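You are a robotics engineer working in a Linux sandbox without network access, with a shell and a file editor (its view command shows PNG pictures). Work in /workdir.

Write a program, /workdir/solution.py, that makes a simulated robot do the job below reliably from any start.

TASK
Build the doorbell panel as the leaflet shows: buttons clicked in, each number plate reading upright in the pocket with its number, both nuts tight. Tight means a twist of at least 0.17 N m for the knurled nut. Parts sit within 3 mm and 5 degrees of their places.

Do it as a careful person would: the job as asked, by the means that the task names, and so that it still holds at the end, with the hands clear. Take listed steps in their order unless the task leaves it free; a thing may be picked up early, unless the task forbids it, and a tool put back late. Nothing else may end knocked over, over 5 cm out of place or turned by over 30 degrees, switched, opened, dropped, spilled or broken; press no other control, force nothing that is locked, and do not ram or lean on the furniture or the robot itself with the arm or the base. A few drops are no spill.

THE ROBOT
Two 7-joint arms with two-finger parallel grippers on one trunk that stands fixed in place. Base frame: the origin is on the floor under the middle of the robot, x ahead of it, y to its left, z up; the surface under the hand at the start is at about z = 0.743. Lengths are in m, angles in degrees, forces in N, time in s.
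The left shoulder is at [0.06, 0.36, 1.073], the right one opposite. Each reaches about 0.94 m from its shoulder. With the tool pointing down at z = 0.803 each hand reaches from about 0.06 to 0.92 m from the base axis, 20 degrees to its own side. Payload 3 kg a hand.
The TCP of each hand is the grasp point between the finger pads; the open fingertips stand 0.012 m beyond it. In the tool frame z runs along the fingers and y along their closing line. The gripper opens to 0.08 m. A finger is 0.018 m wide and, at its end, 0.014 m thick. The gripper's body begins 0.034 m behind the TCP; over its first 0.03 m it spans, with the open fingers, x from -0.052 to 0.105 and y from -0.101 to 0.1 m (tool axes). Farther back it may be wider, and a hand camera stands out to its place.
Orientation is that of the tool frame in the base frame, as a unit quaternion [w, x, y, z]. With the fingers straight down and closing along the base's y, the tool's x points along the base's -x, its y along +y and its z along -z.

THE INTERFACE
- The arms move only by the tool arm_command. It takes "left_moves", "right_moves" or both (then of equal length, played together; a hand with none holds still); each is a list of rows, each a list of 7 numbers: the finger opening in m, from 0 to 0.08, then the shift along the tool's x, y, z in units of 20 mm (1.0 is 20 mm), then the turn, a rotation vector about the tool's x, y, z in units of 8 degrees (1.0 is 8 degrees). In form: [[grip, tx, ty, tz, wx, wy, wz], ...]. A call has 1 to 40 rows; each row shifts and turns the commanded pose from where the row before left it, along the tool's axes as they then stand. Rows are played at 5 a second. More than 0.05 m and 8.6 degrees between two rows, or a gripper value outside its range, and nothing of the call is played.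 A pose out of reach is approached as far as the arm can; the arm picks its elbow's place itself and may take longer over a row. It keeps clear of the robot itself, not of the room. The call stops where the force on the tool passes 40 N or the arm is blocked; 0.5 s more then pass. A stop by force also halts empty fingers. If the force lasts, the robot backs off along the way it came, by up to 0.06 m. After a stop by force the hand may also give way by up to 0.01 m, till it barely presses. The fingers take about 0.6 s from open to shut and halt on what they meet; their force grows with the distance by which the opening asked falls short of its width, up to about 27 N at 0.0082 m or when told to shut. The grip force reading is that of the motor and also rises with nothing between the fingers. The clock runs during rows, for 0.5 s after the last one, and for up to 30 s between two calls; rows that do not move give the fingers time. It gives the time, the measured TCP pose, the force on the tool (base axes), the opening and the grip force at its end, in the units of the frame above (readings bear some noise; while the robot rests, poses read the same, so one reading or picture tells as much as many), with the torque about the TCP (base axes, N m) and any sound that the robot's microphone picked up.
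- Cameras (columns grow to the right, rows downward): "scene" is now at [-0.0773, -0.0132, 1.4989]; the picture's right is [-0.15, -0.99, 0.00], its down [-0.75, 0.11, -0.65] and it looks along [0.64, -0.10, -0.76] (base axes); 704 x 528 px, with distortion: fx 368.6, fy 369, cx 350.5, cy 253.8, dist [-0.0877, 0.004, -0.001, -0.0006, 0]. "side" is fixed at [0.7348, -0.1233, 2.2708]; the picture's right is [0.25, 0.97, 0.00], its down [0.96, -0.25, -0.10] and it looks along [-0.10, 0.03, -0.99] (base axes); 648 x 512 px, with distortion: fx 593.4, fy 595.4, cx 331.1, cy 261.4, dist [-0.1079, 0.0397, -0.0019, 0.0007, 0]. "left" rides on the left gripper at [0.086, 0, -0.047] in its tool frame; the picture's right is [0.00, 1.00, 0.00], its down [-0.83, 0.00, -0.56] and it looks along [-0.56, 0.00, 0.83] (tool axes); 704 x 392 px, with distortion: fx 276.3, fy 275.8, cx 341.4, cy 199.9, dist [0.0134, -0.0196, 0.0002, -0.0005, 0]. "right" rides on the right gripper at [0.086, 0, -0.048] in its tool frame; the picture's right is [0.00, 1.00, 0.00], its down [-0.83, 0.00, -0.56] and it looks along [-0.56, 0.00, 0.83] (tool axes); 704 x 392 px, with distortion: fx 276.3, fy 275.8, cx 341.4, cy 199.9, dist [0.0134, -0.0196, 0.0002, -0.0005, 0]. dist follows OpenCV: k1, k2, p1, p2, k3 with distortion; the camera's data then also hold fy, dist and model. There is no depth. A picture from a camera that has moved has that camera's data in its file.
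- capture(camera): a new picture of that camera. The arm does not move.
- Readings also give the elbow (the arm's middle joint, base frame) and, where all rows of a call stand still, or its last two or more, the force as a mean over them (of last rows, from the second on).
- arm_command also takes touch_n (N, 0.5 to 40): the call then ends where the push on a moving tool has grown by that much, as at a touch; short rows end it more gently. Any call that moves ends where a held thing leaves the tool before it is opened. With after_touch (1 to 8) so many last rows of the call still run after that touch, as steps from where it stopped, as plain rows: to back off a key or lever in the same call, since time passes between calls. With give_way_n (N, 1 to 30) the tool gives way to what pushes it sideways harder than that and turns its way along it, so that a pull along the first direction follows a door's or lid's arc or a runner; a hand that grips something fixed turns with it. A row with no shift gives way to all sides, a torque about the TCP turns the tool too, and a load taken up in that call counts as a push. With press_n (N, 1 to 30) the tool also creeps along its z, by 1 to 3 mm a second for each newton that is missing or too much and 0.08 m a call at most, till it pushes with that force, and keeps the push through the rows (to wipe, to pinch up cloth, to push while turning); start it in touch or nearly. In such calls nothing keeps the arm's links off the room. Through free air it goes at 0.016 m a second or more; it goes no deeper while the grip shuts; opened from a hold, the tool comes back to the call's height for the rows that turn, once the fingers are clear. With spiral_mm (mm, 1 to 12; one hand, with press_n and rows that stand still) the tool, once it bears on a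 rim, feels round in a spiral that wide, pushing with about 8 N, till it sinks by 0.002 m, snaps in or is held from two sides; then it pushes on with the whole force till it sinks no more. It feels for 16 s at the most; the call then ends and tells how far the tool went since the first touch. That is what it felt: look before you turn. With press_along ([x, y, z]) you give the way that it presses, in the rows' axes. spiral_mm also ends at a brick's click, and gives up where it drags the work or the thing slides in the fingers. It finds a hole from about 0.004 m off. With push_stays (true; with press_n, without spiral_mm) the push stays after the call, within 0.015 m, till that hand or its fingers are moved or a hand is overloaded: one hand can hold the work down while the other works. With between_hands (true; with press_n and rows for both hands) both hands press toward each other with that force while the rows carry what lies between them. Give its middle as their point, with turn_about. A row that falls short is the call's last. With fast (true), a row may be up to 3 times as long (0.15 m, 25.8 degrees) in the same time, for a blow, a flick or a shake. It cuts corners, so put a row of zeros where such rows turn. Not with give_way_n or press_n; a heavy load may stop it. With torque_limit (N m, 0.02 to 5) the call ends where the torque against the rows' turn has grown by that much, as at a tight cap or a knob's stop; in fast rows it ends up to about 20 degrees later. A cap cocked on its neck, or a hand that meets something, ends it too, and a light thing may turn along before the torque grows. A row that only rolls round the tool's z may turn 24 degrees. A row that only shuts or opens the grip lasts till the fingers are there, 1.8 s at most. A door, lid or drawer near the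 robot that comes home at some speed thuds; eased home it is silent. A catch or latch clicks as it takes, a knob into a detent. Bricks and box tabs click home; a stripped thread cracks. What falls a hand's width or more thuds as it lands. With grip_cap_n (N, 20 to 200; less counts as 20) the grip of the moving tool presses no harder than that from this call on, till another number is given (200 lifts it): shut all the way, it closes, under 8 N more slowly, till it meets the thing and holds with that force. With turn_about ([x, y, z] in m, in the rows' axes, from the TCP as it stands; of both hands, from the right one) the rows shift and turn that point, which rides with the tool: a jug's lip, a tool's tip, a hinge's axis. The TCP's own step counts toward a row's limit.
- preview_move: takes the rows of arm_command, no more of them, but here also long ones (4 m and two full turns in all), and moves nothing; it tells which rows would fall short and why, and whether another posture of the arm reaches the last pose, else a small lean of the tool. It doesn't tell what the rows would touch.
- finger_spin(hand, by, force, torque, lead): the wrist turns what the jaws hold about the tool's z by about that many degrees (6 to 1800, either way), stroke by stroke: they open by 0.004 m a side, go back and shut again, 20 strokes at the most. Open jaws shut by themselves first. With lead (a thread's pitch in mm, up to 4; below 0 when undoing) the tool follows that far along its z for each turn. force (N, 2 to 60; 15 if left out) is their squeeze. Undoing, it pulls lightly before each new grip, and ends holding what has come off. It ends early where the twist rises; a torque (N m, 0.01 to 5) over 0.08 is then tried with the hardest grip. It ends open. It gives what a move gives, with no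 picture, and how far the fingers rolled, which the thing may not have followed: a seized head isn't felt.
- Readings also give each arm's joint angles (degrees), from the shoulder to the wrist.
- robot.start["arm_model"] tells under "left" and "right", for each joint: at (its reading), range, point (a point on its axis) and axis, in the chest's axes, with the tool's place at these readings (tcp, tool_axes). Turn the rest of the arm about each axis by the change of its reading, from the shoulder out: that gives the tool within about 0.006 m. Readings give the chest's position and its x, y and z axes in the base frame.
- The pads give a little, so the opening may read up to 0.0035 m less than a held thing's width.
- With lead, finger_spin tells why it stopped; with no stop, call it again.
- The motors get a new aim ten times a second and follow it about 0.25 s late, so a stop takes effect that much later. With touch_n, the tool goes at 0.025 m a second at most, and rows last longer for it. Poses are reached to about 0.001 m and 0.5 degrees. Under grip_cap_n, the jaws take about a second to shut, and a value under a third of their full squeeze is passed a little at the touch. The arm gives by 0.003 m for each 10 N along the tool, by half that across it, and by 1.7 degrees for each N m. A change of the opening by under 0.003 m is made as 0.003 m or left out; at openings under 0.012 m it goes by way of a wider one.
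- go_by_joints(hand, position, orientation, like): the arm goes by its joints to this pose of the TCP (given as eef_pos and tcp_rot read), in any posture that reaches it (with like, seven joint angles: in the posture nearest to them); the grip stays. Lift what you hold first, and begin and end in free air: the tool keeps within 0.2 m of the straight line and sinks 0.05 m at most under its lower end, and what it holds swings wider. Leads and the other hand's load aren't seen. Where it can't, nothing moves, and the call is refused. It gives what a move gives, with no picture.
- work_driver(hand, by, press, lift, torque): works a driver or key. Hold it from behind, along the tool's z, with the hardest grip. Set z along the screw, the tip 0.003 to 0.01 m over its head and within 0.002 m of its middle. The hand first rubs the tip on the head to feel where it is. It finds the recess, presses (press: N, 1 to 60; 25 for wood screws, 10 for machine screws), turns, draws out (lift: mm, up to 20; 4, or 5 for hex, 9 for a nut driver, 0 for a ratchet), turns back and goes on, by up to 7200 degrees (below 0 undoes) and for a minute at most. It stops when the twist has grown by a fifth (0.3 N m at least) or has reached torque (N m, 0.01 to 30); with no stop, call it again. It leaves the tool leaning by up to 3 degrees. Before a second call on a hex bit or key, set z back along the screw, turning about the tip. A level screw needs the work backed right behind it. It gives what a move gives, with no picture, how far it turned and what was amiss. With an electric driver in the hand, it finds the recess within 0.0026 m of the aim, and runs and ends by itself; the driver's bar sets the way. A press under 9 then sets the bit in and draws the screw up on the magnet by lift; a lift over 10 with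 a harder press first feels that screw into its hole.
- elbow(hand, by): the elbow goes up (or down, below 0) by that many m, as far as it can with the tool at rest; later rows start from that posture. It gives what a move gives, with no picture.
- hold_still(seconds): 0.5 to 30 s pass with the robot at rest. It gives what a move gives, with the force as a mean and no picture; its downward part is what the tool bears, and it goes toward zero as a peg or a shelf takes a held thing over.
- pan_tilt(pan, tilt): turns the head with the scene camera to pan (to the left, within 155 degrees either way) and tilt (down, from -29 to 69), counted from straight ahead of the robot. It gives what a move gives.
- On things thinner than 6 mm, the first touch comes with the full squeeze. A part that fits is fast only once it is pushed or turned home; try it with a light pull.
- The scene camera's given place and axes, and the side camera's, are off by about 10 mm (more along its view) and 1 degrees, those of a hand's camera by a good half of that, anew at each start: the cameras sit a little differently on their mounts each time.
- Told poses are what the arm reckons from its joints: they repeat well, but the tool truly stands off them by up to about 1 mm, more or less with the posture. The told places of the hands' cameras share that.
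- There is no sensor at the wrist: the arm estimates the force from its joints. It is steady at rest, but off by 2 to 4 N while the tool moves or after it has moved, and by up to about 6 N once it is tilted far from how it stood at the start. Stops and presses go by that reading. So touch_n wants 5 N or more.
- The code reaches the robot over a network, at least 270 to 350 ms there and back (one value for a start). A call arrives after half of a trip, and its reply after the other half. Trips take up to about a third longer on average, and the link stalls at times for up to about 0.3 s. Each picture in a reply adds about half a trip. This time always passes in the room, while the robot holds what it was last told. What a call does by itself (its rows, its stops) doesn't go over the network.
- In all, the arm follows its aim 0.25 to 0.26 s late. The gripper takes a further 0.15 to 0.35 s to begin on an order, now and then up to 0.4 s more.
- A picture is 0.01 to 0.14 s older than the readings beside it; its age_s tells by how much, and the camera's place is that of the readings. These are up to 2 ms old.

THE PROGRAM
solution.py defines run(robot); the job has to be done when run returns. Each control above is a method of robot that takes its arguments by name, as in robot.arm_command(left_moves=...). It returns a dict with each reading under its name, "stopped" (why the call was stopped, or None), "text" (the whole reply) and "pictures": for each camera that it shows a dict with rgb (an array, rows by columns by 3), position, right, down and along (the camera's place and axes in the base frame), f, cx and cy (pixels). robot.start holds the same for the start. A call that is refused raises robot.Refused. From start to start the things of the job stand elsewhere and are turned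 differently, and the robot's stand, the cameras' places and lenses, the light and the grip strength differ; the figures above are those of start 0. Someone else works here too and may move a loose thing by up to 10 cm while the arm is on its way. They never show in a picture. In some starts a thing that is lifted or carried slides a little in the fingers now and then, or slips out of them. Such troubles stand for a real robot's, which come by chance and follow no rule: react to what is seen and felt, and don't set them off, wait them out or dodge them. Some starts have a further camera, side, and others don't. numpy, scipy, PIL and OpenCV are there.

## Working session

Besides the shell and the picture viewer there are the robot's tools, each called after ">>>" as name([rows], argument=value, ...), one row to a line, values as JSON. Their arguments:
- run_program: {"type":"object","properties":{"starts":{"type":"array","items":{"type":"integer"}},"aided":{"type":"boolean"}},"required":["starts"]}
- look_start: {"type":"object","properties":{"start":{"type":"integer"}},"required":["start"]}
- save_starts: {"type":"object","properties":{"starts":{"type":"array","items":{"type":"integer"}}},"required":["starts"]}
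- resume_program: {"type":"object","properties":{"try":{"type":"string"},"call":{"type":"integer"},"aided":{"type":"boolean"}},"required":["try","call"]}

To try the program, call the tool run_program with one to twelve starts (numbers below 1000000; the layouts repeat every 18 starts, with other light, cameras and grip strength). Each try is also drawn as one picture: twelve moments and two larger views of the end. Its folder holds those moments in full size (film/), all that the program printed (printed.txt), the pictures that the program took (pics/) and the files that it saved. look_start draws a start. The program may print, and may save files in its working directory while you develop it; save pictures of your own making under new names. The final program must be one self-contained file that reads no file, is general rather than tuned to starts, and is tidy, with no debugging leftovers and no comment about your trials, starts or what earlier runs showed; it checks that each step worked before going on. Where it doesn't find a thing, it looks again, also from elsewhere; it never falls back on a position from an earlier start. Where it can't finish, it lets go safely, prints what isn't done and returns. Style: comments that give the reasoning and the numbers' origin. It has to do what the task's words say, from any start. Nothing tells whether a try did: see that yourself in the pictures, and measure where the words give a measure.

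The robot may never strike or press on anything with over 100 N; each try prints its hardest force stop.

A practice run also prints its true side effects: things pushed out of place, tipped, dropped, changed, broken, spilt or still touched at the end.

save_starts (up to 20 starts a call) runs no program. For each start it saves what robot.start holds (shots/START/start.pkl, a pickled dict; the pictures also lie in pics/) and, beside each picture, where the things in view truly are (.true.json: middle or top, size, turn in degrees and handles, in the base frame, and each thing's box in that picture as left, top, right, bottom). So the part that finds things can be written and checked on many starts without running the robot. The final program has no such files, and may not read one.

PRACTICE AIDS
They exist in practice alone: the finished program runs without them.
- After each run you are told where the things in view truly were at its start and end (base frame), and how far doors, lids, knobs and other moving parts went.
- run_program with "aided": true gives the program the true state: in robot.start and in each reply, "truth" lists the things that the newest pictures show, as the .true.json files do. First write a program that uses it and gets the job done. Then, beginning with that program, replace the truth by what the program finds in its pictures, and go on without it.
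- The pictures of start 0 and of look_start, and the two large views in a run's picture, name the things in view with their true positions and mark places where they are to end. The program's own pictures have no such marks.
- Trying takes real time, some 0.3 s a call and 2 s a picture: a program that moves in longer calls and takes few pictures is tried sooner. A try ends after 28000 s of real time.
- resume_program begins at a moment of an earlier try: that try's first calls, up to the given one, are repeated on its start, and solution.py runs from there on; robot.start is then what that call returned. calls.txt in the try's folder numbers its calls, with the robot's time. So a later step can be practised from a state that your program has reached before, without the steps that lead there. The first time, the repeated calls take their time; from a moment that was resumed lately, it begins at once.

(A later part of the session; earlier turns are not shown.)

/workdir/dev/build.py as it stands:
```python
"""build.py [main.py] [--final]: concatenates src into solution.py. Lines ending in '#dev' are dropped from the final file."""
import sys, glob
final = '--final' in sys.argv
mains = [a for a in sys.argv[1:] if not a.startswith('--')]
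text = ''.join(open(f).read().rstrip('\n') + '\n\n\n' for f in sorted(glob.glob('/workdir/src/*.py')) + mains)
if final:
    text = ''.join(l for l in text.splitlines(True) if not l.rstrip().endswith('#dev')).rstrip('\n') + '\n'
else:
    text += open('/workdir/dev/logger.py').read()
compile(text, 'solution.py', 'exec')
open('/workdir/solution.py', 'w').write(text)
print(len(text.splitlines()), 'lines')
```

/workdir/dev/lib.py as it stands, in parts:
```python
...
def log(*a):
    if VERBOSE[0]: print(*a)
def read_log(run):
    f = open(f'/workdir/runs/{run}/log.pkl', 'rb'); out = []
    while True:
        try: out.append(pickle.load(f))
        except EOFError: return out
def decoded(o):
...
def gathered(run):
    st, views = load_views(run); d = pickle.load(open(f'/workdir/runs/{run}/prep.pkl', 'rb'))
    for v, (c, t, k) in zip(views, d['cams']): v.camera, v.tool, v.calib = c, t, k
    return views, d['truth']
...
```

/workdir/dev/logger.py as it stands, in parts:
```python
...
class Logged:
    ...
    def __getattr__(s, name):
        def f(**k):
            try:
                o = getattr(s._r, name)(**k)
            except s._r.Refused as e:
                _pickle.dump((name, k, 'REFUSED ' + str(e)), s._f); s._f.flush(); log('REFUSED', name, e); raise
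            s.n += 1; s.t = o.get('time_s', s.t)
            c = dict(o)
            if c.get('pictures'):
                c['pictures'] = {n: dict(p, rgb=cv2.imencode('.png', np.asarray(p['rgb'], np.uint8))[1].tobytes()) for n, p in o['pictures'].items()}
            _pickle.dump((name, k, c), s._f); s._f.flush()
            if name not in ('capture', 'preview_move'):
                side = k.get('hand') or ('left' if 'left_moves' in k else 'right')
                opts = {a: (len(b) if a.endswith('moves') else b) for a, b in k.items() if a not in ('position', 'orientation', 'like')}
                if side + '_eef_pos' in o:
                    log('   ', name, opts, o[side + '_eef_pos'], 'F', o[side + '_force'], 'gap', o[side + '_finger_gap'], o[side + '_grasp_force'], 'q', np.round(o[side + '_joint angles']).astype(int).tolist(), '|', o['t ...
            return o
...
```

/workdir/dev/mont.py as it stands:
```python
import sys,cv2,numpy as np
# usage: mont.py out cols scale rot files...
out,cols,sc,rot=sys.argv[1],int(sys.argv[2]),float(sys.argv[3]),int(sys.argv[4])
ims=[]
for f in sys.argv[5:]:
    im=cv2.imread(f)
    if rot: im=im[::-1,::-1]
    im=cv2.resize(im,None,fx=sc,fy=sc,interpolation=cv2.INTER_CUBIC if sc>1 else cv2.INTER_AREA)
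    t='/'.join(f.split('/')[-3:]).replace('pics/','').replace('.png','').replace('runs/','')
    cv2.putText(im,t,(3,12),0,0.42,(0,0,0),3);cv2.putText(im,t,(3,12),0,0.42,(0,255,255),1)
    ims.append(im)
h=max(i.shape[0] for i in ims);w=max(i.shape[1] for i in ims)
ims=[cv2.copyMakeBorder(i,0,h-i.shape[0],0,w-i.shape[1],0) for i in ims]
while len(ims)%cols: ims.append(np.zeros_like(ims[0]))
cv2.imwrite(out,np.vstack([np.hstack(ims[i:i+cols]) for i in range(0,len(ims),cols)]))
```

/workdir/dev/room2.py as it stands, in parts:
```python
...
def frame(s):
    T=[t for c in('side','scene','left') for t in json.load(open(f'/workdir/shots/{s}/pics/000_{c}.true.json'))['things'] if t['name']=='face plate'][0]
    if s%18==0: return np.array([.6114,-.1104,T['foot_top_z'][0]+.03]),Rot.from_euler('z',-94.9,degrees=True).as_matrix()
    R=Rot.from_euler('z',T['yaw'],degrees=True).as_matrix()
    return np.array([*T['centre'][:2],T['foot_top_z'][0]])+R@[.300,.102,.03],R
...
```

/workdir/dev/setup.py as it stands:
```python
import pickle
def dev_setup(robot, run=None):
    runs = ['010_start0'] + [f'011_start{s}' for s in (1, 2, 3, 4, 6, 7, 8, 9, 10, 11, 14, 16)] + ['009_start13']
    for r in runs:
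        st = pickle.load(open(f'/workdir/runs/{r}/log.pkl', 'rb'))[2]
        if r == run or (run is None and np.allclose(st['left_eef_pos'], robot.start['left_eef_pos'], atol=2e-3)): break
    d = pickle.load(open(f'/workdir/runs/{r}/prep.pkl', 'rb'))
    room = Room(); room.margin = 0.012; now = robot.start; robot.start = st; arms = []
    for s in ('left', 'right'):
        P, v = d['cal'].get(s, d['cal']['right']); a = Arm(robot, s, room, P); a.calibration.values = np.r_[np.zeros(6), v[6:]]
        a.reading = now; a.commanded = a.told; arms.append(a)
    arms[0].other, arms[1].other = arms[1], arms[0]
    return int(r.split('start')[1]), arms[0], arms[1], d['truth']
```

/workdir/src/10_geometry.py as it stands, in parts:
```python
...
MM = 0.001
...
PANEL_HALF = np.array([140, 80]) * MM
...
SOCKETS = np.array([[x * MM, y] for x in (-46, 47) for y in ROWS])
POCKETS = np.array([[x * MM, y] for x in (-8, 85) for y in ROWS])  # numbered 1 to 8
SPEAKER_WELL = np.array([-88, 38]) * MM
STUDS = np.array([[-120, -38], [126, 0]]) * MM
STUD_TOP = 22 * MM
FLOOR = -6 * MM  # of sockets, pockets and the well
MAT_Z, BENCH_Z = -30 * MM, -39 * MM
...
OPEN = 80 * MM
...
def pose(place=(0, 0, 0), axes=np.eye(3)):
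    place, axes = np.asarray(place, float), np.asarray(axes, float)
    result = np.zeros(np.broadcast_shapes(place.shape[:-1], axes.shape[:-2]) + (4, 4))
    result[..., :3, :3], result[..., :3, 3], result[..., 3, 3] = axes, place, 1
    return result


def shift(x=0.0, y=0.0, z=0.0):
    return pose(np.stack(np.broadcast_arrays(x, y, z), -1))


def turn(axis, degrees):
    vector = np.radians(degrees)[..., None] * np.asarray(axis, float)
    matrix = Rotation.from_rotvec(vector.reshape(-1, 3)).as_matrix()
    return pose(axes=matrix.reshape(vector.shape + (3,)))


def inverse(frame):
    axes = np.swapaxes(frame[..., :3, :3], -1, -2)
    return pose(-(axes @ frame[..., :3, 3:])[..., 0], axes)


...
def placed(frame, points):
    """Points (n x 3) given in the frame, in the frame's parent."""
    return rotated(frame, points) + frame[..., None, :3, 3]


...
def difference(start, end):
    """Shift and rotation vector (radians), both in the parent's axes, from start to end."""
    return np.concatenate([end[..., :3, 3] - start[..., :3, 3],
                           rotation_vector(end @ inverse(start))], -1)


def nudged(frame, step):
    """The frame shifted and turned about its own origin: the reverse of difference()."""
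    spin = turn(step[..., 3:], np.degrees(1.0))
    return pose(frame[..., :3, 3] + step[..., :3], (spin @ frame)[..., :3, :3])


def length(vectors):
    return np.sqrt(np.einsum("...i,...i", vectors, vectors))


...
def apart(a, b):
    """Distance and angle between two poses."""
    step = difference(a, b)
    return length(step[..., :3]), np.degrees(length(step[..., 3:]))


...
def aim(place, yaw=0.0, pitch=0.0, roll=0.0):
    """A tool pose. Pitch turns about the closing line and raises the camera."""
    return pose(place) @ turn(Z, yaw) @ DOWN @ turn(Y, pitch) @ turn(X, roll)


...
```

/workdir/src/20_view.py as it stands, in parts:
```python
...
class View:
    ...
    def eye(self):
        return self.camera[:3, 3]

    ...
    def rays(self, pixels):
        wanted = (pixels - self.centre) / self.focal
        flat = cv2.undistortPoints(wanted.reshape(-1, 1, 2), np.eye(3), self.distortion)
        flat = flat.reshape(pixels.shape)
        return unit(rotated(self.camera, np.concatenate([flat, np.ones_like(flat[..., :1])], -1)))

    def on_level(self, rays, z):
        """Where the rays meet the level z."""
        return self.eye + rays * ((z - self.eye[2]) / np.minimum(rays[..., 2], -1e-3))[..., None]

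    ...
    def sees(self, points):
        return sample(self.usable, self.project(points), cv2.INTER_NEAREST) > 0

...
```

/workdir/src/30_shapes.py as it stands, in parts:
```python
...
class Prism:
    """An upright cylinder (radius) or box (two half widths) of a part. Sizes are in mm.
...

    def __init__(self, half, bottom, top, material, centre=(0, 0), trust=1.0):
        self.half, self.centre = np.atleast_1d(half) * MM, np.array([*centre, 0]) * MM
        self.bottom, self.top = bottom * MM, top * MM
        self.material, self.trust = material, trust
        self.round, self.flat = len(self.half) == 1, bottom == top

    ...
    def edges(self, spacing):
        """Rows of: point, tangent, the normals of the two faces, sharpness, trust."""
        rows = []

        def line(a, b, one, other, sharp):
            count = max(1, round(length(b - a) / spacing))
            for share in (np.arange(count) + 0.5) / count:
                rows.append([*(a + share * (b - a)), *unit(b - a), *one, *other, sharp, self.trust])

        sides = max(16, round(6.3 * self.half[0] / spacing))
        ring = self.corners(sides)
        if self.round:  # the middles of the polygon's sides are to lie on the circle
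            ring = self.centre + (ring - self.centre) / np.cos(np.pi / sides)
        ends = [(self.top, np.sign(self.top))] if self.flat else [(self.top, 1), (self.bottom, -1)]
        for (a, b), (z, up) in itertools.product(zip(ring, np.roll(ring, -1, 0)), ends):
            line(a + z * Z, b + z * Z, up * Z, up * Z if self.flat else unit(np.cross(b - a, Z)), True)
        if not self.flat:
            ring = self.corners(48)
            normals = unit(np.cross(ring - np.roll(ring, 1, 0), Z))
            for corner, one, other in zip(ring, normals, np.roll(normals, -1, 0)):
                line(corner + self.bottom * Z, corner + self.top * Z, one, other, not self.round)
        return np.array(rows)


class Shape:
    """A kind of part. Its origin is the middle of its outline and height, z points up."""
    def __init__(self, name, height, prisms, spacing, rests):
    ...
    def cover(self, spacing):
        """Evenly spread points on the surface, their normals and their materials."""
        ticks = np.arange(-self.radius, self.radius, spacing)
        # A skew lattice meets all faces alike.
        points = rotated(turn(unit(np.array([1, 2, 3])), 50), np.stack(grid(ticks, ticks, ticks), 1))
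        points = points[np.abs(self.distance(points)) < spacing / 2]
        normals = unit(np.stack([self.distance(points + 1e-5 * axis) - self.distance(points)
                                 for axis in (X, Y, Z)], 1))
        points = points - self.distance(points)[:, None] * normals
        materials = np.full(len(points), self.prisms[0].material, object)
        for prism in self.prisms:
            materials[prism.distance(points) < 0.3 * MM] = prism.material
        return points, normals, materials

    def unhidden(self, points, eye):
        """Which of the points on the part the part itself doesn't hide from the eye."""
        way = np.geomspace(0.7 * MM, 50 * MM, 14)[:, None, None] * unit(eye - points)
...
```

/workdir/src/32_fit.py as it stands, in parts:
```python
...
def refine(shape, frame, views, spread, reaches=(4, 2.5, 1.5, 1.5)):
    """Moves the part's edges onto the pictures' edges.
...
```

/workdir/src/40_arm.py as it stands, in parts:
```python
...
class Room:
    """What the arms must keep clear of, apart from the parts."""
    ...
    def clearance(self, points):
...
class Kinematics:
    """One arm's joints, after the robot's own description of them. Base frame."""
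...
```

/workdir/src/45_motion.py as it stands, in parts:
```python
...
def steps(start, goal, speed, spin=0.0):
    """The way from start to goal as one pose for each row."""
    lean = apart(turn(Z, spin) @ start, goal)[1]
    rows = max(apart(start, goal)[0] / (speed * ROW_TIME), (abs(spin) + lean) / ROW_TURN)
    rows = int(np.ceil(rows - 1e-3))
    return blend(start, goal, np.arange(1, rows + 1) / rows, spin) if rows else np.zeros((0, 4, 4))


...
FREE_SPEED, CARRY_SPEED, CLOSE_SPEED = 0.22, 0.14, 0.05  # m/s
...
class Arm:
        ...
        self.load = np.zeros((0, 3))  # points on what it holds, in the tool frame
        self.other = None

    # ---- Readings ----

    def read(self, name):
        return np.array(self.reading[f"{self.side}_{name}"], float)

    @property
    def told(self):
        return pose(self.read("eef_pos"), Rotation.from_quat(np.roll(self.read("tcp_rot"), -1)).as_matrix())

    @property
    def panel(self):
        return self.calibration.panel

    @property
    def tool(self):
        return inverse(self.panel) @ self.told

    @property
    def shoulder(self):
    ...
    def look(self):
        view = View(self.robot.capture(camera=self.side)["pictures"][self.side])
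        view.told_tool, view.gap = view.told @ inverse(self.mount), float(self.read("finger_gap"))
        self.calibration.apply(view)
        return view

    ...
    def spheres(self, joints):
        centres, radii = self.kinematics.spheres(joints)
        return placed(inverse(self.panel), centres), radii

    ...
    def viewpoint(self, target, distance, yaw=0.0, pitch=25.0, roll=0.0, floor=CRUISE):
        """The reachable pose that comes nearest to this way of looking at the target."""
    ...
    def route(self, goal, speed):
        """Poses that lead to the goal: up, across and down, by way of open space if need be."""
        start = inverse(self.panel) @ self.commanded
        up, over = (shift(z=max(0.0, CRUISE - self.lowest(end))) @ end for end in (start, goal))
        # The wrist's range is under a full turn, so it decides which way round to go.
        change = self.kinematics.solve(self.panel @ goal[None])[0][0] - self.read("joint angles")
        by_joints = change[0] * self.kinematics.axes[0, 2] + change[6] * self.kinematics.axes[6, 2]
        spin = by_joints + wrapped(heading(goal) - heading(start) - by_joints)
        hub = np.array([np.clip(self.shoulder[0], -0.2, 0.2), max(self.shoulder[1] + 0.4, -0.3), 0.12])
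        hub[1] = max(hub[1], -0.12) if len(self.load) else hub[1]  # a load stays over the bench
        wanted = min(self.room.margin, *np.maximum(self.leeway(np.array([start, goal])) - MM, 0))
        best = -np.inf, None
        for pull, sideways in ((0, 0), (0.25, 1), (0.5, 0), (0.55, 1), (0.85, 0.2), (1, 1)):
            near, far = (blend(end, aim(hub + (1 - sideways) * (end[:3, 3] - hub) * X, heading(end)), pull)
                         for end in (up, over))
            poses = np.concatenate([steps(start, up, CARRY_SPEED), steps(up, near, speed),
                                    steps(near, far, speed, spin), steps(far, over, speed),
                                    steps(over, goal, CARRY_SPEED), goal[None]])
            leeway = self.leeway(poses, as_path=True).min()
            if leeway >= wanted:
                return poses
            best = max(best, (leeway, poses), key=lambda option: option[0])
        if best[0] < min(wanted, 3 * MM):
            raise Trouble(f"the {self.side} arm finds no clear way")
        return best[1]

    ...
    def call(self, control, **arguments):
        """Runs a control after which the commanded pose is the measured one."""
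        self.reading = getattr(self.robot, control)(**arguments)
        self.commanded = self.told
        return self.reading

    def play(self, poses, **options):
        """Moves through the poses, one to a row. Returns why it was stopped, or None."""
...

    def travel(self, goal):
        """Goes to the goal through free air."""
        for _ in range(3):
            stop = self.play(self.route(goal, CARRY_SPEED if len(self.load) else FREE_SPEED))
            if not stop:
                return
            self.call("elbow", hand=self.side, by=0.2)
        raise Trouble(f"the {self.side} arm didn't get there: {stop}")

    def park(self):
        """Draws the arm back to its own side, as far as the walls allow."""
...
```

```bash
cd /workdir && python3 - <<'E'
s=open('src/10_geometry.py').read()
s=s.replace("[-88, 38]","[-88, 36]").replace("[[-120, -38], [126, 0]]","[[-118, -40], [126, 0]]").replace("STUD_TOP = 22 * MM","STUD_TOP = 20 * MM")
open('src/10_geometry.py','w').write(s)
s=open('src/30_shapes.py').read().rstrip('\n')+'''


def tipped(*degrees):
    return [turn(X, angle) for angle in degrees]


SPEAKER = Shape("speaker", 16, [Prism(23, -7.5, 7.5, "black")], 4, tipped(0, 90))
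BUTTON = Shape("button", 19, [Prism(8, -9.2, 6.7, "brass"), Prism(5.65, 8.3, 8.3, "white")],
               1.7, tipped(0, 90, 180))
NUT = Shape("nut", 16, [Prism(12.3, -3, 8, "steel"), Prism(7, -8, -3, "steel", trust=0.5),
                        Prism(3.35, 8, 8, "hole"), Prism(3.35, -8, -8, "hole")], 1.8, tipped(0, 43, 90, 180))
PLATE_COLOURS = ["red", "orange", "yellow", "green", "teal", "blue", "purple", "pink"]  # 1 to 8
PLATES = [Shape(f"plate {number}", 16,
                [Prism((23.7, 10.7), -8, -3.9, colour, trust=0.4), Prism((21.7, 8.7), -3.9, 7.7, colour, trust=0.6),
                 Prism((16, 6), 8.2, 8.2, "white")], 2.5, tipped(0, 100, 180) + [turn(Y, 100)])
          for number, colour in enumerate(PLATE_COLOURS, 1)]
BAR_X = 26 * MM
FACE_PLATE = Shape("face plate", 24,
                   [Prism(PANEL_HALF / MM, -12, -9.7, "steel"), Prism((6, 60), -9.7, 11, "white", (BAR_X / MM, 0), 0.2),
                    Prism(27, -9.7, 3, "steel", SPEAKER_WELL / MM, 0.2)]
                   + [Prism(half, -9.7, -9.7, "window", centre / MM) for half, centres in
                      (((23.25, 10.3), POCKETS), (9.4, SOCKETS), (4.2, STUDS)) for centre in centres],
                   7, tipped(0))
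'''
s=s.replace('''    def __init__(self, half, bottom, top, material, centre=(0, 0), trust=1.0):''','''    def __init__(self, half, bottom, top, material, centre=(0, 0), trust=1.0, facing=1):''')
s=s.replace("self.material, self.trust = material, trust","self.material, self.trust, self.facing = material, trust, facing").replace("np.sign(self.top))]","self.facing)]").replace('Prism(3.35, -8, -8, "hole")','Prism(3.35, -8, -8, "hole", facing=-1)')
s=s.replace('''        for prism in self.prisms:
            materials[prism.distance(points) < 0.3 * MM] = prism.material
''','''        for prism in self.prisms:
            # A mark may stand a little proud of the face that bears it.
            onto = points * [1, 1, 0] + prism.top * Z if prism.flat else points
            bears = (prism.distance(onto) < 0.01 * MM) & (length(onto - points) < 2 * MM)
            points[bears], materials[bears] = onto[bears], prism.material
''')
open('src/30_shapes.py','w').write(s)
s=open('src/45_motion.py').read()
s=s.replace('''    def travel(self, goal):''','''    def glide(self, goal, speed=CLOSE_SPEED, **options):
        """Goes straight to the goal. Returns why it was stopped, or None."""
        return self.play(np.concatenate([steps(self.aimed, goal, speed), goal[None]]), **options)

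    def settle(self, goal):
        """Brings the measured pose onto the goal; friction leaves the arm up to 1 mm off its aim."""
        for _ in range(4):
            distance, angle = apart(self.tool, goal)
            if distance < 0.25 * MM and angle < 0.3:
                break
            self.glide(nudged(self.aimed, difference(self.tool, goal)))

    def set_grip(self, opening):
        self.grip = float(np.clip(opening, 0, OPEN))
        self.play(self.aimed[None])

    def travel(self, goal):''')
s=s.replace('''    @property
    def shoulder(self):''','''    @property
    def aimed(self):
        return inverse(self.panel) @ self.commanded

    @property
    def shoulder(self):''').replace("        start = inverse(self.panel) @ self.commanded\n","        start = self.aimed\n")
open('src/45_motion.py','w').write(s)
E
cat > dev/m_phys.py <<'E'
FLAT = np.array([.004, .004, 3e-4, .01, .01, 8])
def rel(a, b): 
    d = difference(a, b); return np.r_[d[:3] * 1000, np.degrees(d[3:])].round(2)
def take(arm, shape, frame, yaw, offset, width):
    vs = []
    big = shape is FACE_PLATE
    for d, pitch in ((0.16 if big else 0.11, 25), (0.16 if big else 0.12, 0)):
        arm.travel(arm.viewpoint(frame[:3, 3], d, yaw, pitch, floor=0.005)); vs.append(arm.look())
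    f = refine(shape, frame, vs, FLAT * ([1] * 5 + [0.001 if shape.round else 1]), (8, 5, 3, 2, 1.5)); log('FIT', shape.name, rel(frame, f))
    if not shape.round: yaw += rel(frame, f)[5]
    g = aim(placed(f, np.array([offset]))[0], yaw)
    arm.grip = width + 0.014
    arm.glide(shift(z=0.025) @ g, 0.1); arm.glide(g); log('err', rel(g, arm.tool)); arm.settle(g); log('err', rel(g, arm.tool))
    before = arm.tool
    arm.set_grip(0); log('moved by closing', rel(before, arm.tool)); arm.look()
    held = inverse(before) @ f; held[1, 3] = (inverse(g) @ f)[1, 3]
    arm.load = placed(held, shape.hull)
    arm.glide(shift(z=0.03) @ arm.aimed); inhand(arm, shape, held)
    return held
def inhand(arm, shape, held):
    v = arm.look(); v.camera = inverse(v.tool) @ v.camera; v.tool = np.eye(4)
    f = refine(shape, held, [v], np.array([.002, .002, .002, 3, 3, 0.01 if shape.round else 3]), (6, 4, 2, 1.5)); log('INHAND', rel(held, f)); return f
def over(arm, shape, held, seat, lift):
    g = seat @ inverse(held)
    arm.travel(shift(z=0.05) @ g); arm.glide(shift(z=lift) @ g); arm.settle(shift(z=lift) @ g); log('err', rel(shift(z=lift) @ g, arm.tool)); inhand(arm, shape, held)
    return g
def leave(arm, width):
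    arm.look(); arm.set_grip(width + 0.004); arm.load = np.zeros((0, 3)); arm.glide(shift(z=0.04) @ arm.aimed); arm.look()
def run(robot):
    s, left, right, truth = dev_setup(robot)
    at = lambda t, h: pose([*t[1][:2], MAT_Z + h / 2]) @ turn(Z, t[2])
    left.park()
    held = take(right, SPEAKER, pose(at(truth[0], .016)[:3, 3]), 0, (0, 0, .0115), .046)
    g = over(right, SPEAKER, held, pose([*SPEAKER_WELL, FLOOR + .008]), .009)
    right.glide(shift(z=-.014) @ right.aimed, 0.01, touch_n=8); log('SEAT', rel(g, right.tool)); leave(right, .046)
    for k, off in ((5, 0), (8, 1.5)):
        t = truth[k]; f = at(t, .016); f[2, 3] = t[1][2]
        held = take(right, PLATES[k - 1], f, t[2] + 90, (0, 0, .0115), .018)
        g = over(right, PLATES[k - 1], held, pose([*POCKETS[k - 1] + [off * MM, 0], FLOOR + .008]), .009)
        right.glide(shift(z=-.014) @ right.aimed, 0.01, touch_n=8); log('SEAT', rel(g, right.tool))
        if rel(g, right.tool)[2] > 2:
            right.play(np.array([right.aimed] * 5), press_n=10, spiral_mm=3); log('SPIRAL', rel(g, right.tool), right.reading['text'])
        leave(right, .018)
    right.park()
    for k, sock, off in ((10, 0, 0), (11, 1, 0), (12, 5, 1.2)):
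        held = take(left, BUTTON, pose(at(truth[k], .019)[:3, 3]), 90, (0, 0, .0110), .016)
        g = over(left, BUTTON, held, pose([*SOCKETS[sock] + [off * MM, 0], FLOOR + .0095]), .009)
        left.glide(shift(z=-.014) @ left.aimed, 0.01, touch_n=6); log('SEAT', rel(g, left.tool), left.reading['text'][-200:])
        for n in (8, 15, 25):
            left.play(np.array([left.aimed] * 6), press_n=n); log('PRESS', n, rel(g, left.tool), [(k, v) for k, v in left.reading.items() if k not in robot.start])
        leave(left, .016)
    t = truth[9]
    held = take(left, FACE_PLATE, at(t, .024), t[2], (BAR_X, 0, .0140), .012)
    left.call('hold_still', seconds=1); log(left.read('force'), left.read('moment'))
    held = inhand(left, FACE_PLATE, held)
    g = over(left, FACE_PLATE, held, pose([0, 0, .012]), .024)
    left.glide(shift(z=-.03) @ left.aimed, 0.01, touch_n=12); log('SEAT', rel(g, left.tool)); leave(left, .014)
    left.park()
    held = take(right, NUT, pose([*NUT_AT, MAT_Z + .008]), 0, (0, 0, .0125), .025)
    g = over(right, NUT, held, pose([*STUDS[1], STUD_TOP + .008]) @ turn(Z, 90), .003)
    right.glide(shift(z=-.02) @ right.aimed, 0.005, touch_n=6); log('SEAT', rel(g, right.tool)); right.look()
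    right.call('finger_spin', hand='right', by=360, lead=1.0, torque=0.25); log('SPIN', rel(g, right.tool), [(k, v) for k, v in right.reading.items() if k not in robot.start]); right.look()
E
python3 - <<'E'
exec(open('/workdir/dev/lib.py').read())
vs,_=gathered('011_start4'); s=[v for v in vs if not v.calib]; v=s[4]
p=v.on_level(v.rays(np.array([[703-40-205,391-279.]])),MAT_Z+.016)[0]
f=refine(NUT,pose(p-[0,0,.008]),[x for x in s if x.sees(p[None])[0]],np.array([.003]*3+[.01]*3)); print(f[:3,3]*1000)
open('/workdir/dev/m_phys.py','a').write(f'NUT_AT = {f[:2,3].round(4).tolist()}\n')
for S in(SPEAKER,BUTTON,NUT,PLATES[0],FACE_PLATE): print(S.name,len(S.skin),len(S.edges),dict(zip(*np.unique(S.materials,return_counts=True))))
E
python3 dev/build.py dev/setup.py dev/m_phys.py
```

```text
[359.231 -20.431 -21.746]
speaker 134 264 {'black': np.int64(134)}
button 152 513 {'brass': np.int64(138), 'white': np.int64(14)}
nut 247 598 {'hole': np.int64(8), 'steel': np.int64(239)}
plate 1 281 272 {'red': np.int64(259), 'white': np.int64(22)}
face plate 538 808 {'steel': np.int64(437), 'white': np.int64(52), 'window': np.int64(49)}
1097 lines
```

>>> run_program(starts=[4], aided=true)

```text
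start 4: the program ran to its end; ended at 85 s after 55 calls; force stops 0; side effects: none; picture: runs/013_start4/film.png
truly, at the start (base frame, m): round speaker middle [0.442, -0.099, 0.765], turned -174.0 degrees; number plate middle [0.65, -0.095, 0.765], turned 79.0 degrees; number plate middle [0.695, -0.269, 0.765], turned -170.0 degrees; number plate middle [0.721, -0.188, 0.765], turned 29.0 degrees; number plate middle [0.443, -0.182, 0.765], turned 23.0 degrees; number plate middle [0.506, -0.295, 0.765], turned -104.0 degrees; number plate middle [0.721, -0.073, 0.765], turned 162.0 degrees; number plate middle [0.449, -0.292, 0.765], turned 178.0 degrees; number plate middle [0.67, -0.361, 0.756], turned -46.0 degrees; face plate middle [0.466, 0.416, 0.769], turned -87.0 degrees; bell button middle [0.631, 0.436, 0.766], turned -112.0 degrees; bell button middle [0.688, 0.511, 0.766], turned -28.0 degrees; bell button middle [0.689, 0.396, 0.766], turned -48.0 degrees; bell button middle [0.572, 0.38, 0.766], turned 48.0 degrees; bell button middle [0.643, 0.471, 0.766], turned -120.0 degrees; bell button middle [0.571, 0.562, 0.766], turned 129.0 degrees
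truly, at the end (base frame, m): round speaker middle [0.619, 0.204, 0.789], turned -174.0 degrees; number plate middle [0.65, -0.095, 0.765], turned 79.0 degrees; number plate middle [0.695, -0.269, 0.765], turned -170.0 degrees; number plate middle [0.721, -0.188, 0.765], turned 29.0 degrees; number plate middle [0.443, -0.182, 0.765], turned 23.0 degrees; number plate middle [0.645, 0.033, 0.789], turned -88.0 degrees; number plate middle [0.721, -0.073, 0.765], turned 162.0 degrees; number plate middle [0.449, -0.292, 0.765], turned 178.0 degrees; number plate middle [0.67, -0.361, 0.756], turned -46.0 degrees; face plate middle [0.466, 0.416, 0.769], turned -87.0 degrees; bell button middle [0.631, 0.436, 0.766], turned -112.0 degrees; bell button middle [0.688, 0.511, 0.766], turned -28.0 degrees; bell button middle [0.689, 0.396, 0.766], turned -48.0 degrees; bell button middle [0.572, 0.38, 0.766], turned 48.0 degrees; bell button middle [0.643, 0.471, 0.766], turned -120.0 degrees; bell button middle [0.571, 0.562, 0.766], turned 129.0 degrees
90, (0, 0, .0115), .018)
  File "solution.py", line 999, in take
    arm.travel(arm.viewpoint(frame[:3, 3], d, yaw, pitch, floor=0.005)); vs.append(arm.look())
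    ~~~~~~~~~~^^^^^^^^^^^^^^^^^^^^^^^^^^^^^^^^^^^^^^^^^^^^^^^^^^^^^^^^^
  File "solution.py", line 960, in travel
    stop = self.play(self.route(goal, CARRY_SPEED if len(self.load) else FREE_SPEED))
                     ~~~~~~~~~~^^^^^^^^^^^^^^^^^^^^^^^^^^^^^^^^^^^^^^^^^^^^^^^^^^^^^
  File "solution.py", line 914, in route
    raise Trouble(f"the {self.side} arm finds no clear way")
<run_path>.Trouble: the right arm finds no clear way

real 147 cpu 1 sim 84 calls 55
```

```bash
cd /workdir && cat > dev/tr.sh <<'E'
#!/bin/bash
# shows a trace without the plain moves
grep -v "arm_command {'[a-z]*_moves': [0-9]*} .*|  *$" /workdir/runs/$1/trace.txt | grep '^\[' | sed "s/arm_command//; s/'[a-z]*_moves': //; s/q \[[^]]*\]//; s/  */ /g; s/} \[[^]]*\]/}/; s/; the commanded pose now lies.*got//" | cut -c1-${2:-260}
E
chmod +x dev/tr.sh; dev/tr.sh 013_start4; sed -i 's/for k, off in ((5, 0), (8, 1.5)):/for k, off in ((5, 1.5),):/' dev/m_phys.py; python3 dev/build.py dev/setup.py dev/m_phys.py
```

```text
[5 8s] FIT speaker [ 0.19 -0.16 0.17 -0. -0. 0. ]
[7 12s] err [ 0.11 0.35 0.37 -0.01 0.18 -0.13]
[11 17s] err [ 0.11 0.25 0.27 -0.01 0.18 -0.13]
[12 19s] moved by closing [0. 0. 0. 0. 0. 0.23]
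[15 21s] INHAND [-0.72 -0.02 0.28 -0.07 -0.51 0. ]
[21 34s] err [ 1.08 -0.14 0.57 -0.23 0.12 0.11]
[22 34s] INHAND [-0.34 -0.03 0.09 -0.13 -0.43 0. ]
[23 37s] {8, 'touch_n': 8} F [-0.9, -1.7, 0.2] gap 0.0448 23.7 | 
[23 37s] SEAT [ 0.4 0.19 -0.14 0.23 -0.12 0.11]
[31 48s] FIT plate 5 [-0.06 0.1 -0.19 -0. -0. -0.46]
[33 52s] err [ 0.33 -0.51 0.39 -0.05 -0.21 -0.08]
[37 57s] err [-1.12 0.56 0.58 -0.28 0.33 -0.24]
[38 58s] moved by closing [ 0.06 -0.8 -0.2 -0. 0. 0.07]
[41 60s] INHAND [-0.31 -0.03 -0.19 0.16 0.44 0.73]
[47 73s] err [ 0.03 0.11 0.08 -0.05 0.14 -0.09]
[48 73s] INHAND [-0.91 0.11 0.11 -0.8 0.04 0.75]
[49 76s] {8, 'touch_n': 8} F [-1.3, -0.9, 0.2] gap 0.0174 23.6 | 
[49 76s] SEAT [ 0.23 -0. 0.08 -0.05 0.14 -0.09]
[55 84s] Traceback (most recent call last):
1097 lines
```

>>> run_program(starts=[4], aided=true)

```text
start 4: the program ran to its end; ended at 196 s after 125 calls; force stops 2, the hardest at 57 N; side effects: bp button3 is still touched; picture: runs/014_start4/film.png
truly, at the start (base frame, m): round speaker middle [0.442, -0.099, 0.765], turned -174.0 degrees; number plate middle [0.65, -0.095, 0.765], turned 79.0 degrees; number plate middle [0.695, -0.269, 0.765], turned -170.0 degrees; number plate middle [0.721, -0.188, 0.765], turned 29.0 degrees; number plate middle [0.443, -0.182, 0.765], turned 23.0 degrees; number plate middle [0.506, -0.295, 0.765], turned -104.0 degrees; number plate middle [0.721, -0.073, 0.765], turned 162.0 degrees; number plate middle [0.449, -0.292, 0.765], turned 178.0 degrees; number plate middle [0.67, -0.361, 0.756], turned -46.0 degrees; face plate middle [0.466, 0.416, 0.769], turned -87.0 degrees; bell button middle [0.631, 0.436, 0.766], turned -112.0 degrees; bell button middle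 [0.688, 0.511, 0.766], turned -28.0 degrees; bell button middle [0.689, 0.396, 0.766], turned -48.0 degrees; bell button middle [0.572, 0.38, 0.766], turned 48.0 degrees; bell button middle [0.643, 0.471, 0.766], turned -120.0 degrees; bell button middle [0.571, 0.562, 0.766], turned 129.0 degrees
truly, at the end (base frame, m): round speaker middle [0.619, 0.204, 0.789], turned -174.0 degrees; number plate middle [0.65, -0.095, 0.765], turned 79.0 degrees; number plate middle [0.695, -0.269, 0.765], turned -170.0 degrees; number plate middle [0.721, -0.188, 0.765], turned 29.0 degrees; number plate middle [0.443, -0.182, 0.765], turned 23.0 degrees; number plate middle [0.645, 0.032, 0.789], turned -87.0 degrees; number plate middle [0.721, -0.073, 0.765], turned 162.0 degrees; number plate middle [0.449, -0.292, 0.765], turned 178.0 degrees; number plate middle [0.67, -0.361, 0.756], turned -46.0 degrees; face plate middle [0.466, 0.416, 0.769], turned -87.0 degrees; bell button middle [0.639, 0.163, 0.791], turned -116.0 degrees; bell button middle [0.603, 0.161, 0.791], turned -30.0 degrees; bell button middle [0.689, 0.397, 0.796], turned -48.0 degrees; bell button middle [0.572, 0.38, 0.766], turned 48.0 degrees; bell button middle [0.643, 0.471, 0.766], turned -120.0 degrees; bell button middle [0.571, 0.562, 0.766], turned 129.0 degrees
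olution.py", line 1016, in over
    arm.travel(shift(z=0.05) @ g); arm.glide(shift(z=lift) @ g); arm.settle(shift(z=lift) @ g); log('err', rel(shift(z=lift) @ g, arm.tool)); inhand(arm, shape, held)
    ~~~~~~~~~~^^^^^^^^^^^^^^^^^^^
  File "solution.py", line 960, in travel
    stop = self.play(self.route(goal, CARRY_SPEED if len(self.load) else FREE_SPEED))
                     ~~~~~~~~~~^^^^^^^^^^^^^^^^^^^^^^^^^^^^^^^^^^^^^^^^^^^^^^^^^^^^^
  File "solution.py", line 914, in route
    raise Trouble(f"the {self.side} arm finds no clear way")
<run_path>.Trouble: the left arm finds no clear way

real 347 cpu 2 sim 195 calls 125
```

```bash
cd /workdir && dev/tr.sh 014_start4 420 | grep -v ' err ' | tail -n +9
```

```text
[39 58s] INHAND [ 1.01 -0.03 -0.51 0.41 0.35 0.34]
[46 70s] INHAND [ 0.42 0.02 -0.21 0.1 0.14 0.5 ]
[47 73s] {8, 'touch_n': 8} F [0.2, 0.0, -0.7] gap 0.0174 24.1 | 
[47 73s] SEAT [-0.08 0.9 5.76 -0.03 -0.62 -0.14]
[48 77s] {5, 'press_n': 10, 'spiral_mm': 3} F [-1.0, -1.2, 1.1] gap 0.0174 23.6 | 
[48 77s] SPIRAL [-1.72 -0.03 -0.15 -0.09 0.11 0.35] time_s: 77.4
[57 92s] FIT button [-0.36 -0.52 -0.16 0. 0. -0. ]
[64 102s] moved by closing [-0.18 0.41 0.1 0. 0. 0. ]
[67 104s] INHAND [-0.26 -0.11 -0.41 -0.23 -2.16 0. ]
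[74 116s] INHAND [-1.24 -0.19 0.16 -0.08 -1.98 0. ]
[75 119s] {8, 'touch_n': 6} F [1.1, -0.2, 0.7] gap 0.0146 24.3 | 
[75 119s] SEAT [-0.62 0.32 1.26 -0.08 -0.08 -0. ] 0.0], [0.0, 1.0, 0.0], [0.0, 0.0, 1.0]]
[76 121s] {6, 'press_n': 8} F [-1.1, 0.4, 8.1] gap 0.0146 23.8 | 
[76 121s] PRESS 8 [-0.51 0.51 0.96 -0. -0.16 -0. ] [('left_mean force', [-0.82, 0.4, 7.3]), ('right_mean force', [-1.43, -0.81, -0.15]), ("left joints allow a turn about the tool's z of", [360.0, -40.0])]
[77 123s] {6, 'press_n': 15} F [-4.3, 0.3, 14.1] gap 0.0151 24.5 | 
[77 123s] PRESS 15 [ 0.19 0.38 -2.34 -0. -0.16 -0. ] [('left_mean force', [-3.87, 0.76, 12.64]), ('right_mean force', [-1.47, -0.82, -0.15]), ("left joints allow a turn about the tool's z of", [360.0, -40.0])]
[78 124s] {6, 'press_n': 25} F [-3.1, 1.5, 2.3] gap 0.0151 24.1 | 
[78 124s] PRESS 25 [ 0.4 0.47 -2.14 -0.08 -0.08 -0. ] [('left_mean force', [-6.88, 1.37, 20.03]), ('right_mean force', [-1.42, -0.82, -0.15]), ("left joints allow a turn about the tool's z of", [360.0, -40.0]), ('stops so far', '1, the hardest at 44 N'), ('stopped in row 3 (left hand)', 'the force on the tool passed its limit at 44 N (the readings are from after the stop); the commanded pose is now the measured one')
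[86 136s] FIT button [-0.38 -0.01 -0.07 0. 0. -0. ]
[93 146s] moved by closing [ 0. -0. -0.1 -0.16 0. 0. ]
[96 149s] INHAND [-1.3 -0.27 0.68 -0.45 -1.13 0. ]
[103 162s] INHAND [-1.4 -0.1 0.57 -0.34 -1.51 0. ]
[104 165s] {8, 'touch_n': 6} F [0.2, 0.3, 0.1] gap 0.0151 23.9 | 
[104 165s] SEAT [ 0.09 0.2 1.95 0.24 -0.09 -0. ] ]]
[105 167s] {6, 'press_n': 8} F [-2.1, 1.3, 6.4] gap 0.0151 24.6 | 
[105 167s] PRESS 8 [ 0.2 0.39 1.75 0.24 -0.09 -0. ] [('left_mean force', [-2.47, 1.53, 7.52]), ('right_mean force', [-1.27, -0.4, -1.32]), ("left joints allow a turn about the tool's z of", [360.0, -40.0]), ('stops so far', '1, the hardest at 44 N')]
[106 169s] {6, 'press_n': 15} F [-3.5, 1.5, 14.8] gap 0.0151 24.8 | 
[106 169s] PRESS 15 [ 0.41 0.48 0.76 0.32 -0.01 -0.16] [('left_mean force', [-3.74, 1.72, 13.5]), ('right_mean force', [-1.3, -0.36, -1.29]), ("left joints allow a turn about the tool's z of", [360.0, -40.0]), ('stops so far', '1, the hardest at 44 N')]
[107 171s] {6, 'press_n': 25} F [-1.1, 2.3, -0.1] gap 0.0151 23.8 | 
[107 171s] PRESS 25 [ 1.02 0.55 -2.34 -0.08 0.08 -0.16] [('left_mean force', [-6.07, 1.44, 18.98]), ('right_mean force', [-1.29, -0.34, -1.28]), ("left joints allow a turn about the tool's z of", [360.0, -40.0]), ('stops so far', '2, the hardest at 57 N'), ('stopped in row 4 (left hand)', 'the force on the tool passed its limit at 57 N (the readings are from after the stop); the commanded pose is now the measured one
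[115 182s] FIT button [-0.71 -0.12 -0.22 0. 0. -0. ]
[122 193s] moved by closing [ 0.1 -0.01 -0.1 0. 0. 0. ]
[125 195s] INHAND [-0.72 -0.17 -0.27 -0.07 -1.54 0. ]
[125 195s] Traceback (most recent call last):
```

```bash
cd /workdir && python3 - <<'E'
exec(open('dev/lib.py').read())
L=read_log('014_start4'); st=L[0][2]
for i,(n,k,o) in enumerate(L):
    x={a:b for a,b in o.items() if a not in st and 'mean force' not in a and 'joints allow' not in a and a not in('taken','stops so far')}
    if x: print(i,n,x, o['stopped'])
E
python3 - <<'E'
s=open('/workdir/dev/logger.py').read()
a=s.index("'|', o['text']"); b=s.index("            return o")
s=s[:a]+"'|', {a: str(b)[:150] for a, b in o.items() if a not in s.start and 'mean force' not in a and 'joints allow' not in a and a != 'stops so far'} or '')\n"+s[b:]
open('/workdir/dev/logger.py','w').write(s)
E
grep -A1 '^\[12[2-4]' runs/014_start4/trace.txt | cut -c1-200 | head -5
```

```text
21 arm_command {'stopped in row 8 (right hand)': "the force on the tool changed by as much as was asked; the commanded pose now lies on the row's line, as far along as the tool got"} stopped in row 8 (right hand): the force on the tool changed by as much as was asked; the commanded pose now lies on the row's line, as far along as the tool got
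31 arm_command {'the right forearm leant on something, up to 11 N': ''} None
32 arm_command {'the right forearm leant on something, up to 6 N': ''} None
33 arm_command {'the right forearm leant on something, up to 9 N': ''} None
34 arm_command {'the right forearm leant on something, up to 15 N': ''} None
35 arm_command {'the right forearm leant on something, up to 14 N': ''} None
36 arm_command {'the right forearm leant on something, up to 9 N': ''} None
38 arm_command {'the right forearm leant on something, up to 16 N': ''} None
47 arm_command {'stopped in row 5 (right hand)': "the force on the tool changed by as much as was asked; the commanded pose now lies on the row's line, as far along as the tool got"} stopped in row 5 (right hand): the force on the tool changed by as much as was asked; the commanded pose now lies on the row's line, as far along as the tool got
48 arm_command {'the right tool went since the first touch': [-0.0014, 0.0016, -0.0059], 'stopped in row 5 (right hand)': 'it sank and bears again, or is held from two sides; the commanded pose is now the measured one'} stopped in row 5 (right hand): it sank and bears again, or is held from two sides; the commanded pose is now the measured one
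75 arm_command {'stopped in row 6 (left hand)': "the force on the tool changed by as much as was asked; the commanded pose now lies on the row's line, as far along as the tool got"} stopped in row 6 (left hand): the force on the tool changed by as much as was asked; the commanded pose now lies on the row's line, as far along as the tool got
78 arm_command {'stopped in row 3 (left hand)': 'the force on the tool passed its limit at 44 N (the readings are from after the stop); the commanded pose is now the measured one'} stopped in row 3 (left hand): the force on the tool passed its limit at 44 N (the readings are from after the stop); the commanded pose is now the measured one
104 arm_command {'stopped in row 6 (left hand)': "the force on the tool changed by as much as was asked; the commanded pose now lies on the row's line, as far along as the tool got"} stopped in row 6 (left hand): the force on the tool changed by as much as was asked; the commanded pose now lies on the row's line, as far along as the tool got
107 arm_command {'stopped in row 4 (left hand)': 'the force on the tool passed its limit at 57 N (the readings are from after the stop); the commanded pose is now the measured one'} stopped in row 4 (left hand): the force on the tool passed its limit at 57 N (the readings are from after the stop); the commanded pose is now the measured one
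[122 193s]     arm_command {'left_moves': 1} [0.6889, 0.396, 0.7767] F [-0.9, -0.7, 0.3] gap 0.0151 23.7 q [10, 41, -13, 107, 15, 33, 80] |  
[122 193s] moved by closing [ 0.1  -0.01 -0.1   0.    0.    0.  ]
[124 195s]     arm_command {'left_moves': 4} [0.6891, 0.3966, 0.8065] F [0.1, 0.1, -1.5] gap 0.0151 24.1 q [10, 37, -14, 108, 14, 36, 81] |  
[125 195s] INHAND [-0.72 -0.17 -0.27 -0.07 -1.54  0.  ]
```

```bash
cd /workdir && python3 - <<'E'
exec(open('dev/lib.py').read())
L=read_log('014_start4'); st=L[0][2]
print([ (i,[l for l in o['text'].split('\n') if 'click' in l or 'sound' in l or 'hear' in l]) for i,(n,k,o) in enumerate(L) if any(w in o['text'] for w in('click','sound','hear'))])
d=pickle.load(open('runs/011_start4/prep.pkl','rb')); P=d['cal']['right'][0]; K=Kinematics(st,'right'); R=Room()
for i in (27,29,31,32,34,38,40):
    o=L[i][2]
    if 'right_elbow' not in o: continue
    q=np.array(o['right_joint angles']); c,r=K.spheres(q); c=placed(inverse(P),c); cl=R.clearance(c)-r; j=cl.argmin()
    print(i,q,j,cl[j].round(3),c[j],'elbow',placed(inverse(P),[o['right_elbow']])[0],o['right_force'])
for i in range(74,84):
    o=L[i][2]
    if L[i][0]=='capture': print(i,o['truth'][10])
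E
ls runs/014_start4/film
```

```text
[]
31 [  0.1  21.7   6.4 144.5  -9.2  14.4 -60.8] 3 -0.002 [ 0.503 -0.352  0.548] elbow [ 0.448 -0.356  0.55 ] [-0.8, 0.3, 0.0]
32 [  0.2  21.7   6.2 145.1  -9.4  13.2 -60.7] 3 -0.002 [ 0.503 -0.352  0.548] elbow [ 0.448 -0.356  0.55 ] [-1.1, -0.4, -0.4]
34 [ -0.5  21.6   7.  144.8  -8.8  13.8 -61.5] 3 -0.003 [ 0.504 -0.353  0.548] elbow [ 0.45  -0.356  0.551] [-1.0, -0.8, -1.1]
38 [ -1.5  16.5   8.2 145.9  -7.4  18.2 -62.1] 3 0.006 [ 0.504 -0.377  0.565] elbow [ 0.449 -0.381  0.567] [-1.5, -0.9, -1.3]
40 [ 20.6  43.9  15.9  88.8 -14.1  49.4 -51.1] 7 0.038 [0.067 0.145 0.108] elbow [ 0.343 -0.293  0.46 ] [-1.3, -0.9, 0.0]
74 {'name': 'bell button', 'centre': [0.638, 0.163, 0.799], 'size': [0.016, 0.016, 0.019], 'yaw': -112.0, 'tilt': 0, 'foot_top_z': [0.79, 0.809]}
79 {'name': 'bell button', 'centre': [0.639, 0.163, 0.791], 'size': [0.016, 0.016, 0.019], 'yaw': -116.0, 'tilt': 1, 'foot_top_z': [0.782, 0.801]}
82 {'name': 'bell button', 'centre': [0.639, 0.163, 0.791], 'size': [0.016, 0.016, 0.019], 'yaw': -116.0, 'tilt': 0, 'foot_top_z': [0.782, 0.801]}
00_0s.png
01_17s.png
02_31s.png
03_50s.png
04_63s.png
05_85s.png
06_97s.png
07_115s.png
08_128s.png
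09_155s.png
10_174s.png
11_196s.png
```

```bash
cd /workdir && python3 dev/mont.py tmp/a.png 2 1 0 runs/014_start4/film/03_50s.png shots/4/pics/000_side.png shots/4/pics/000_scene.png shots/8/pics/000_side.png
```

```text
(no output)
```

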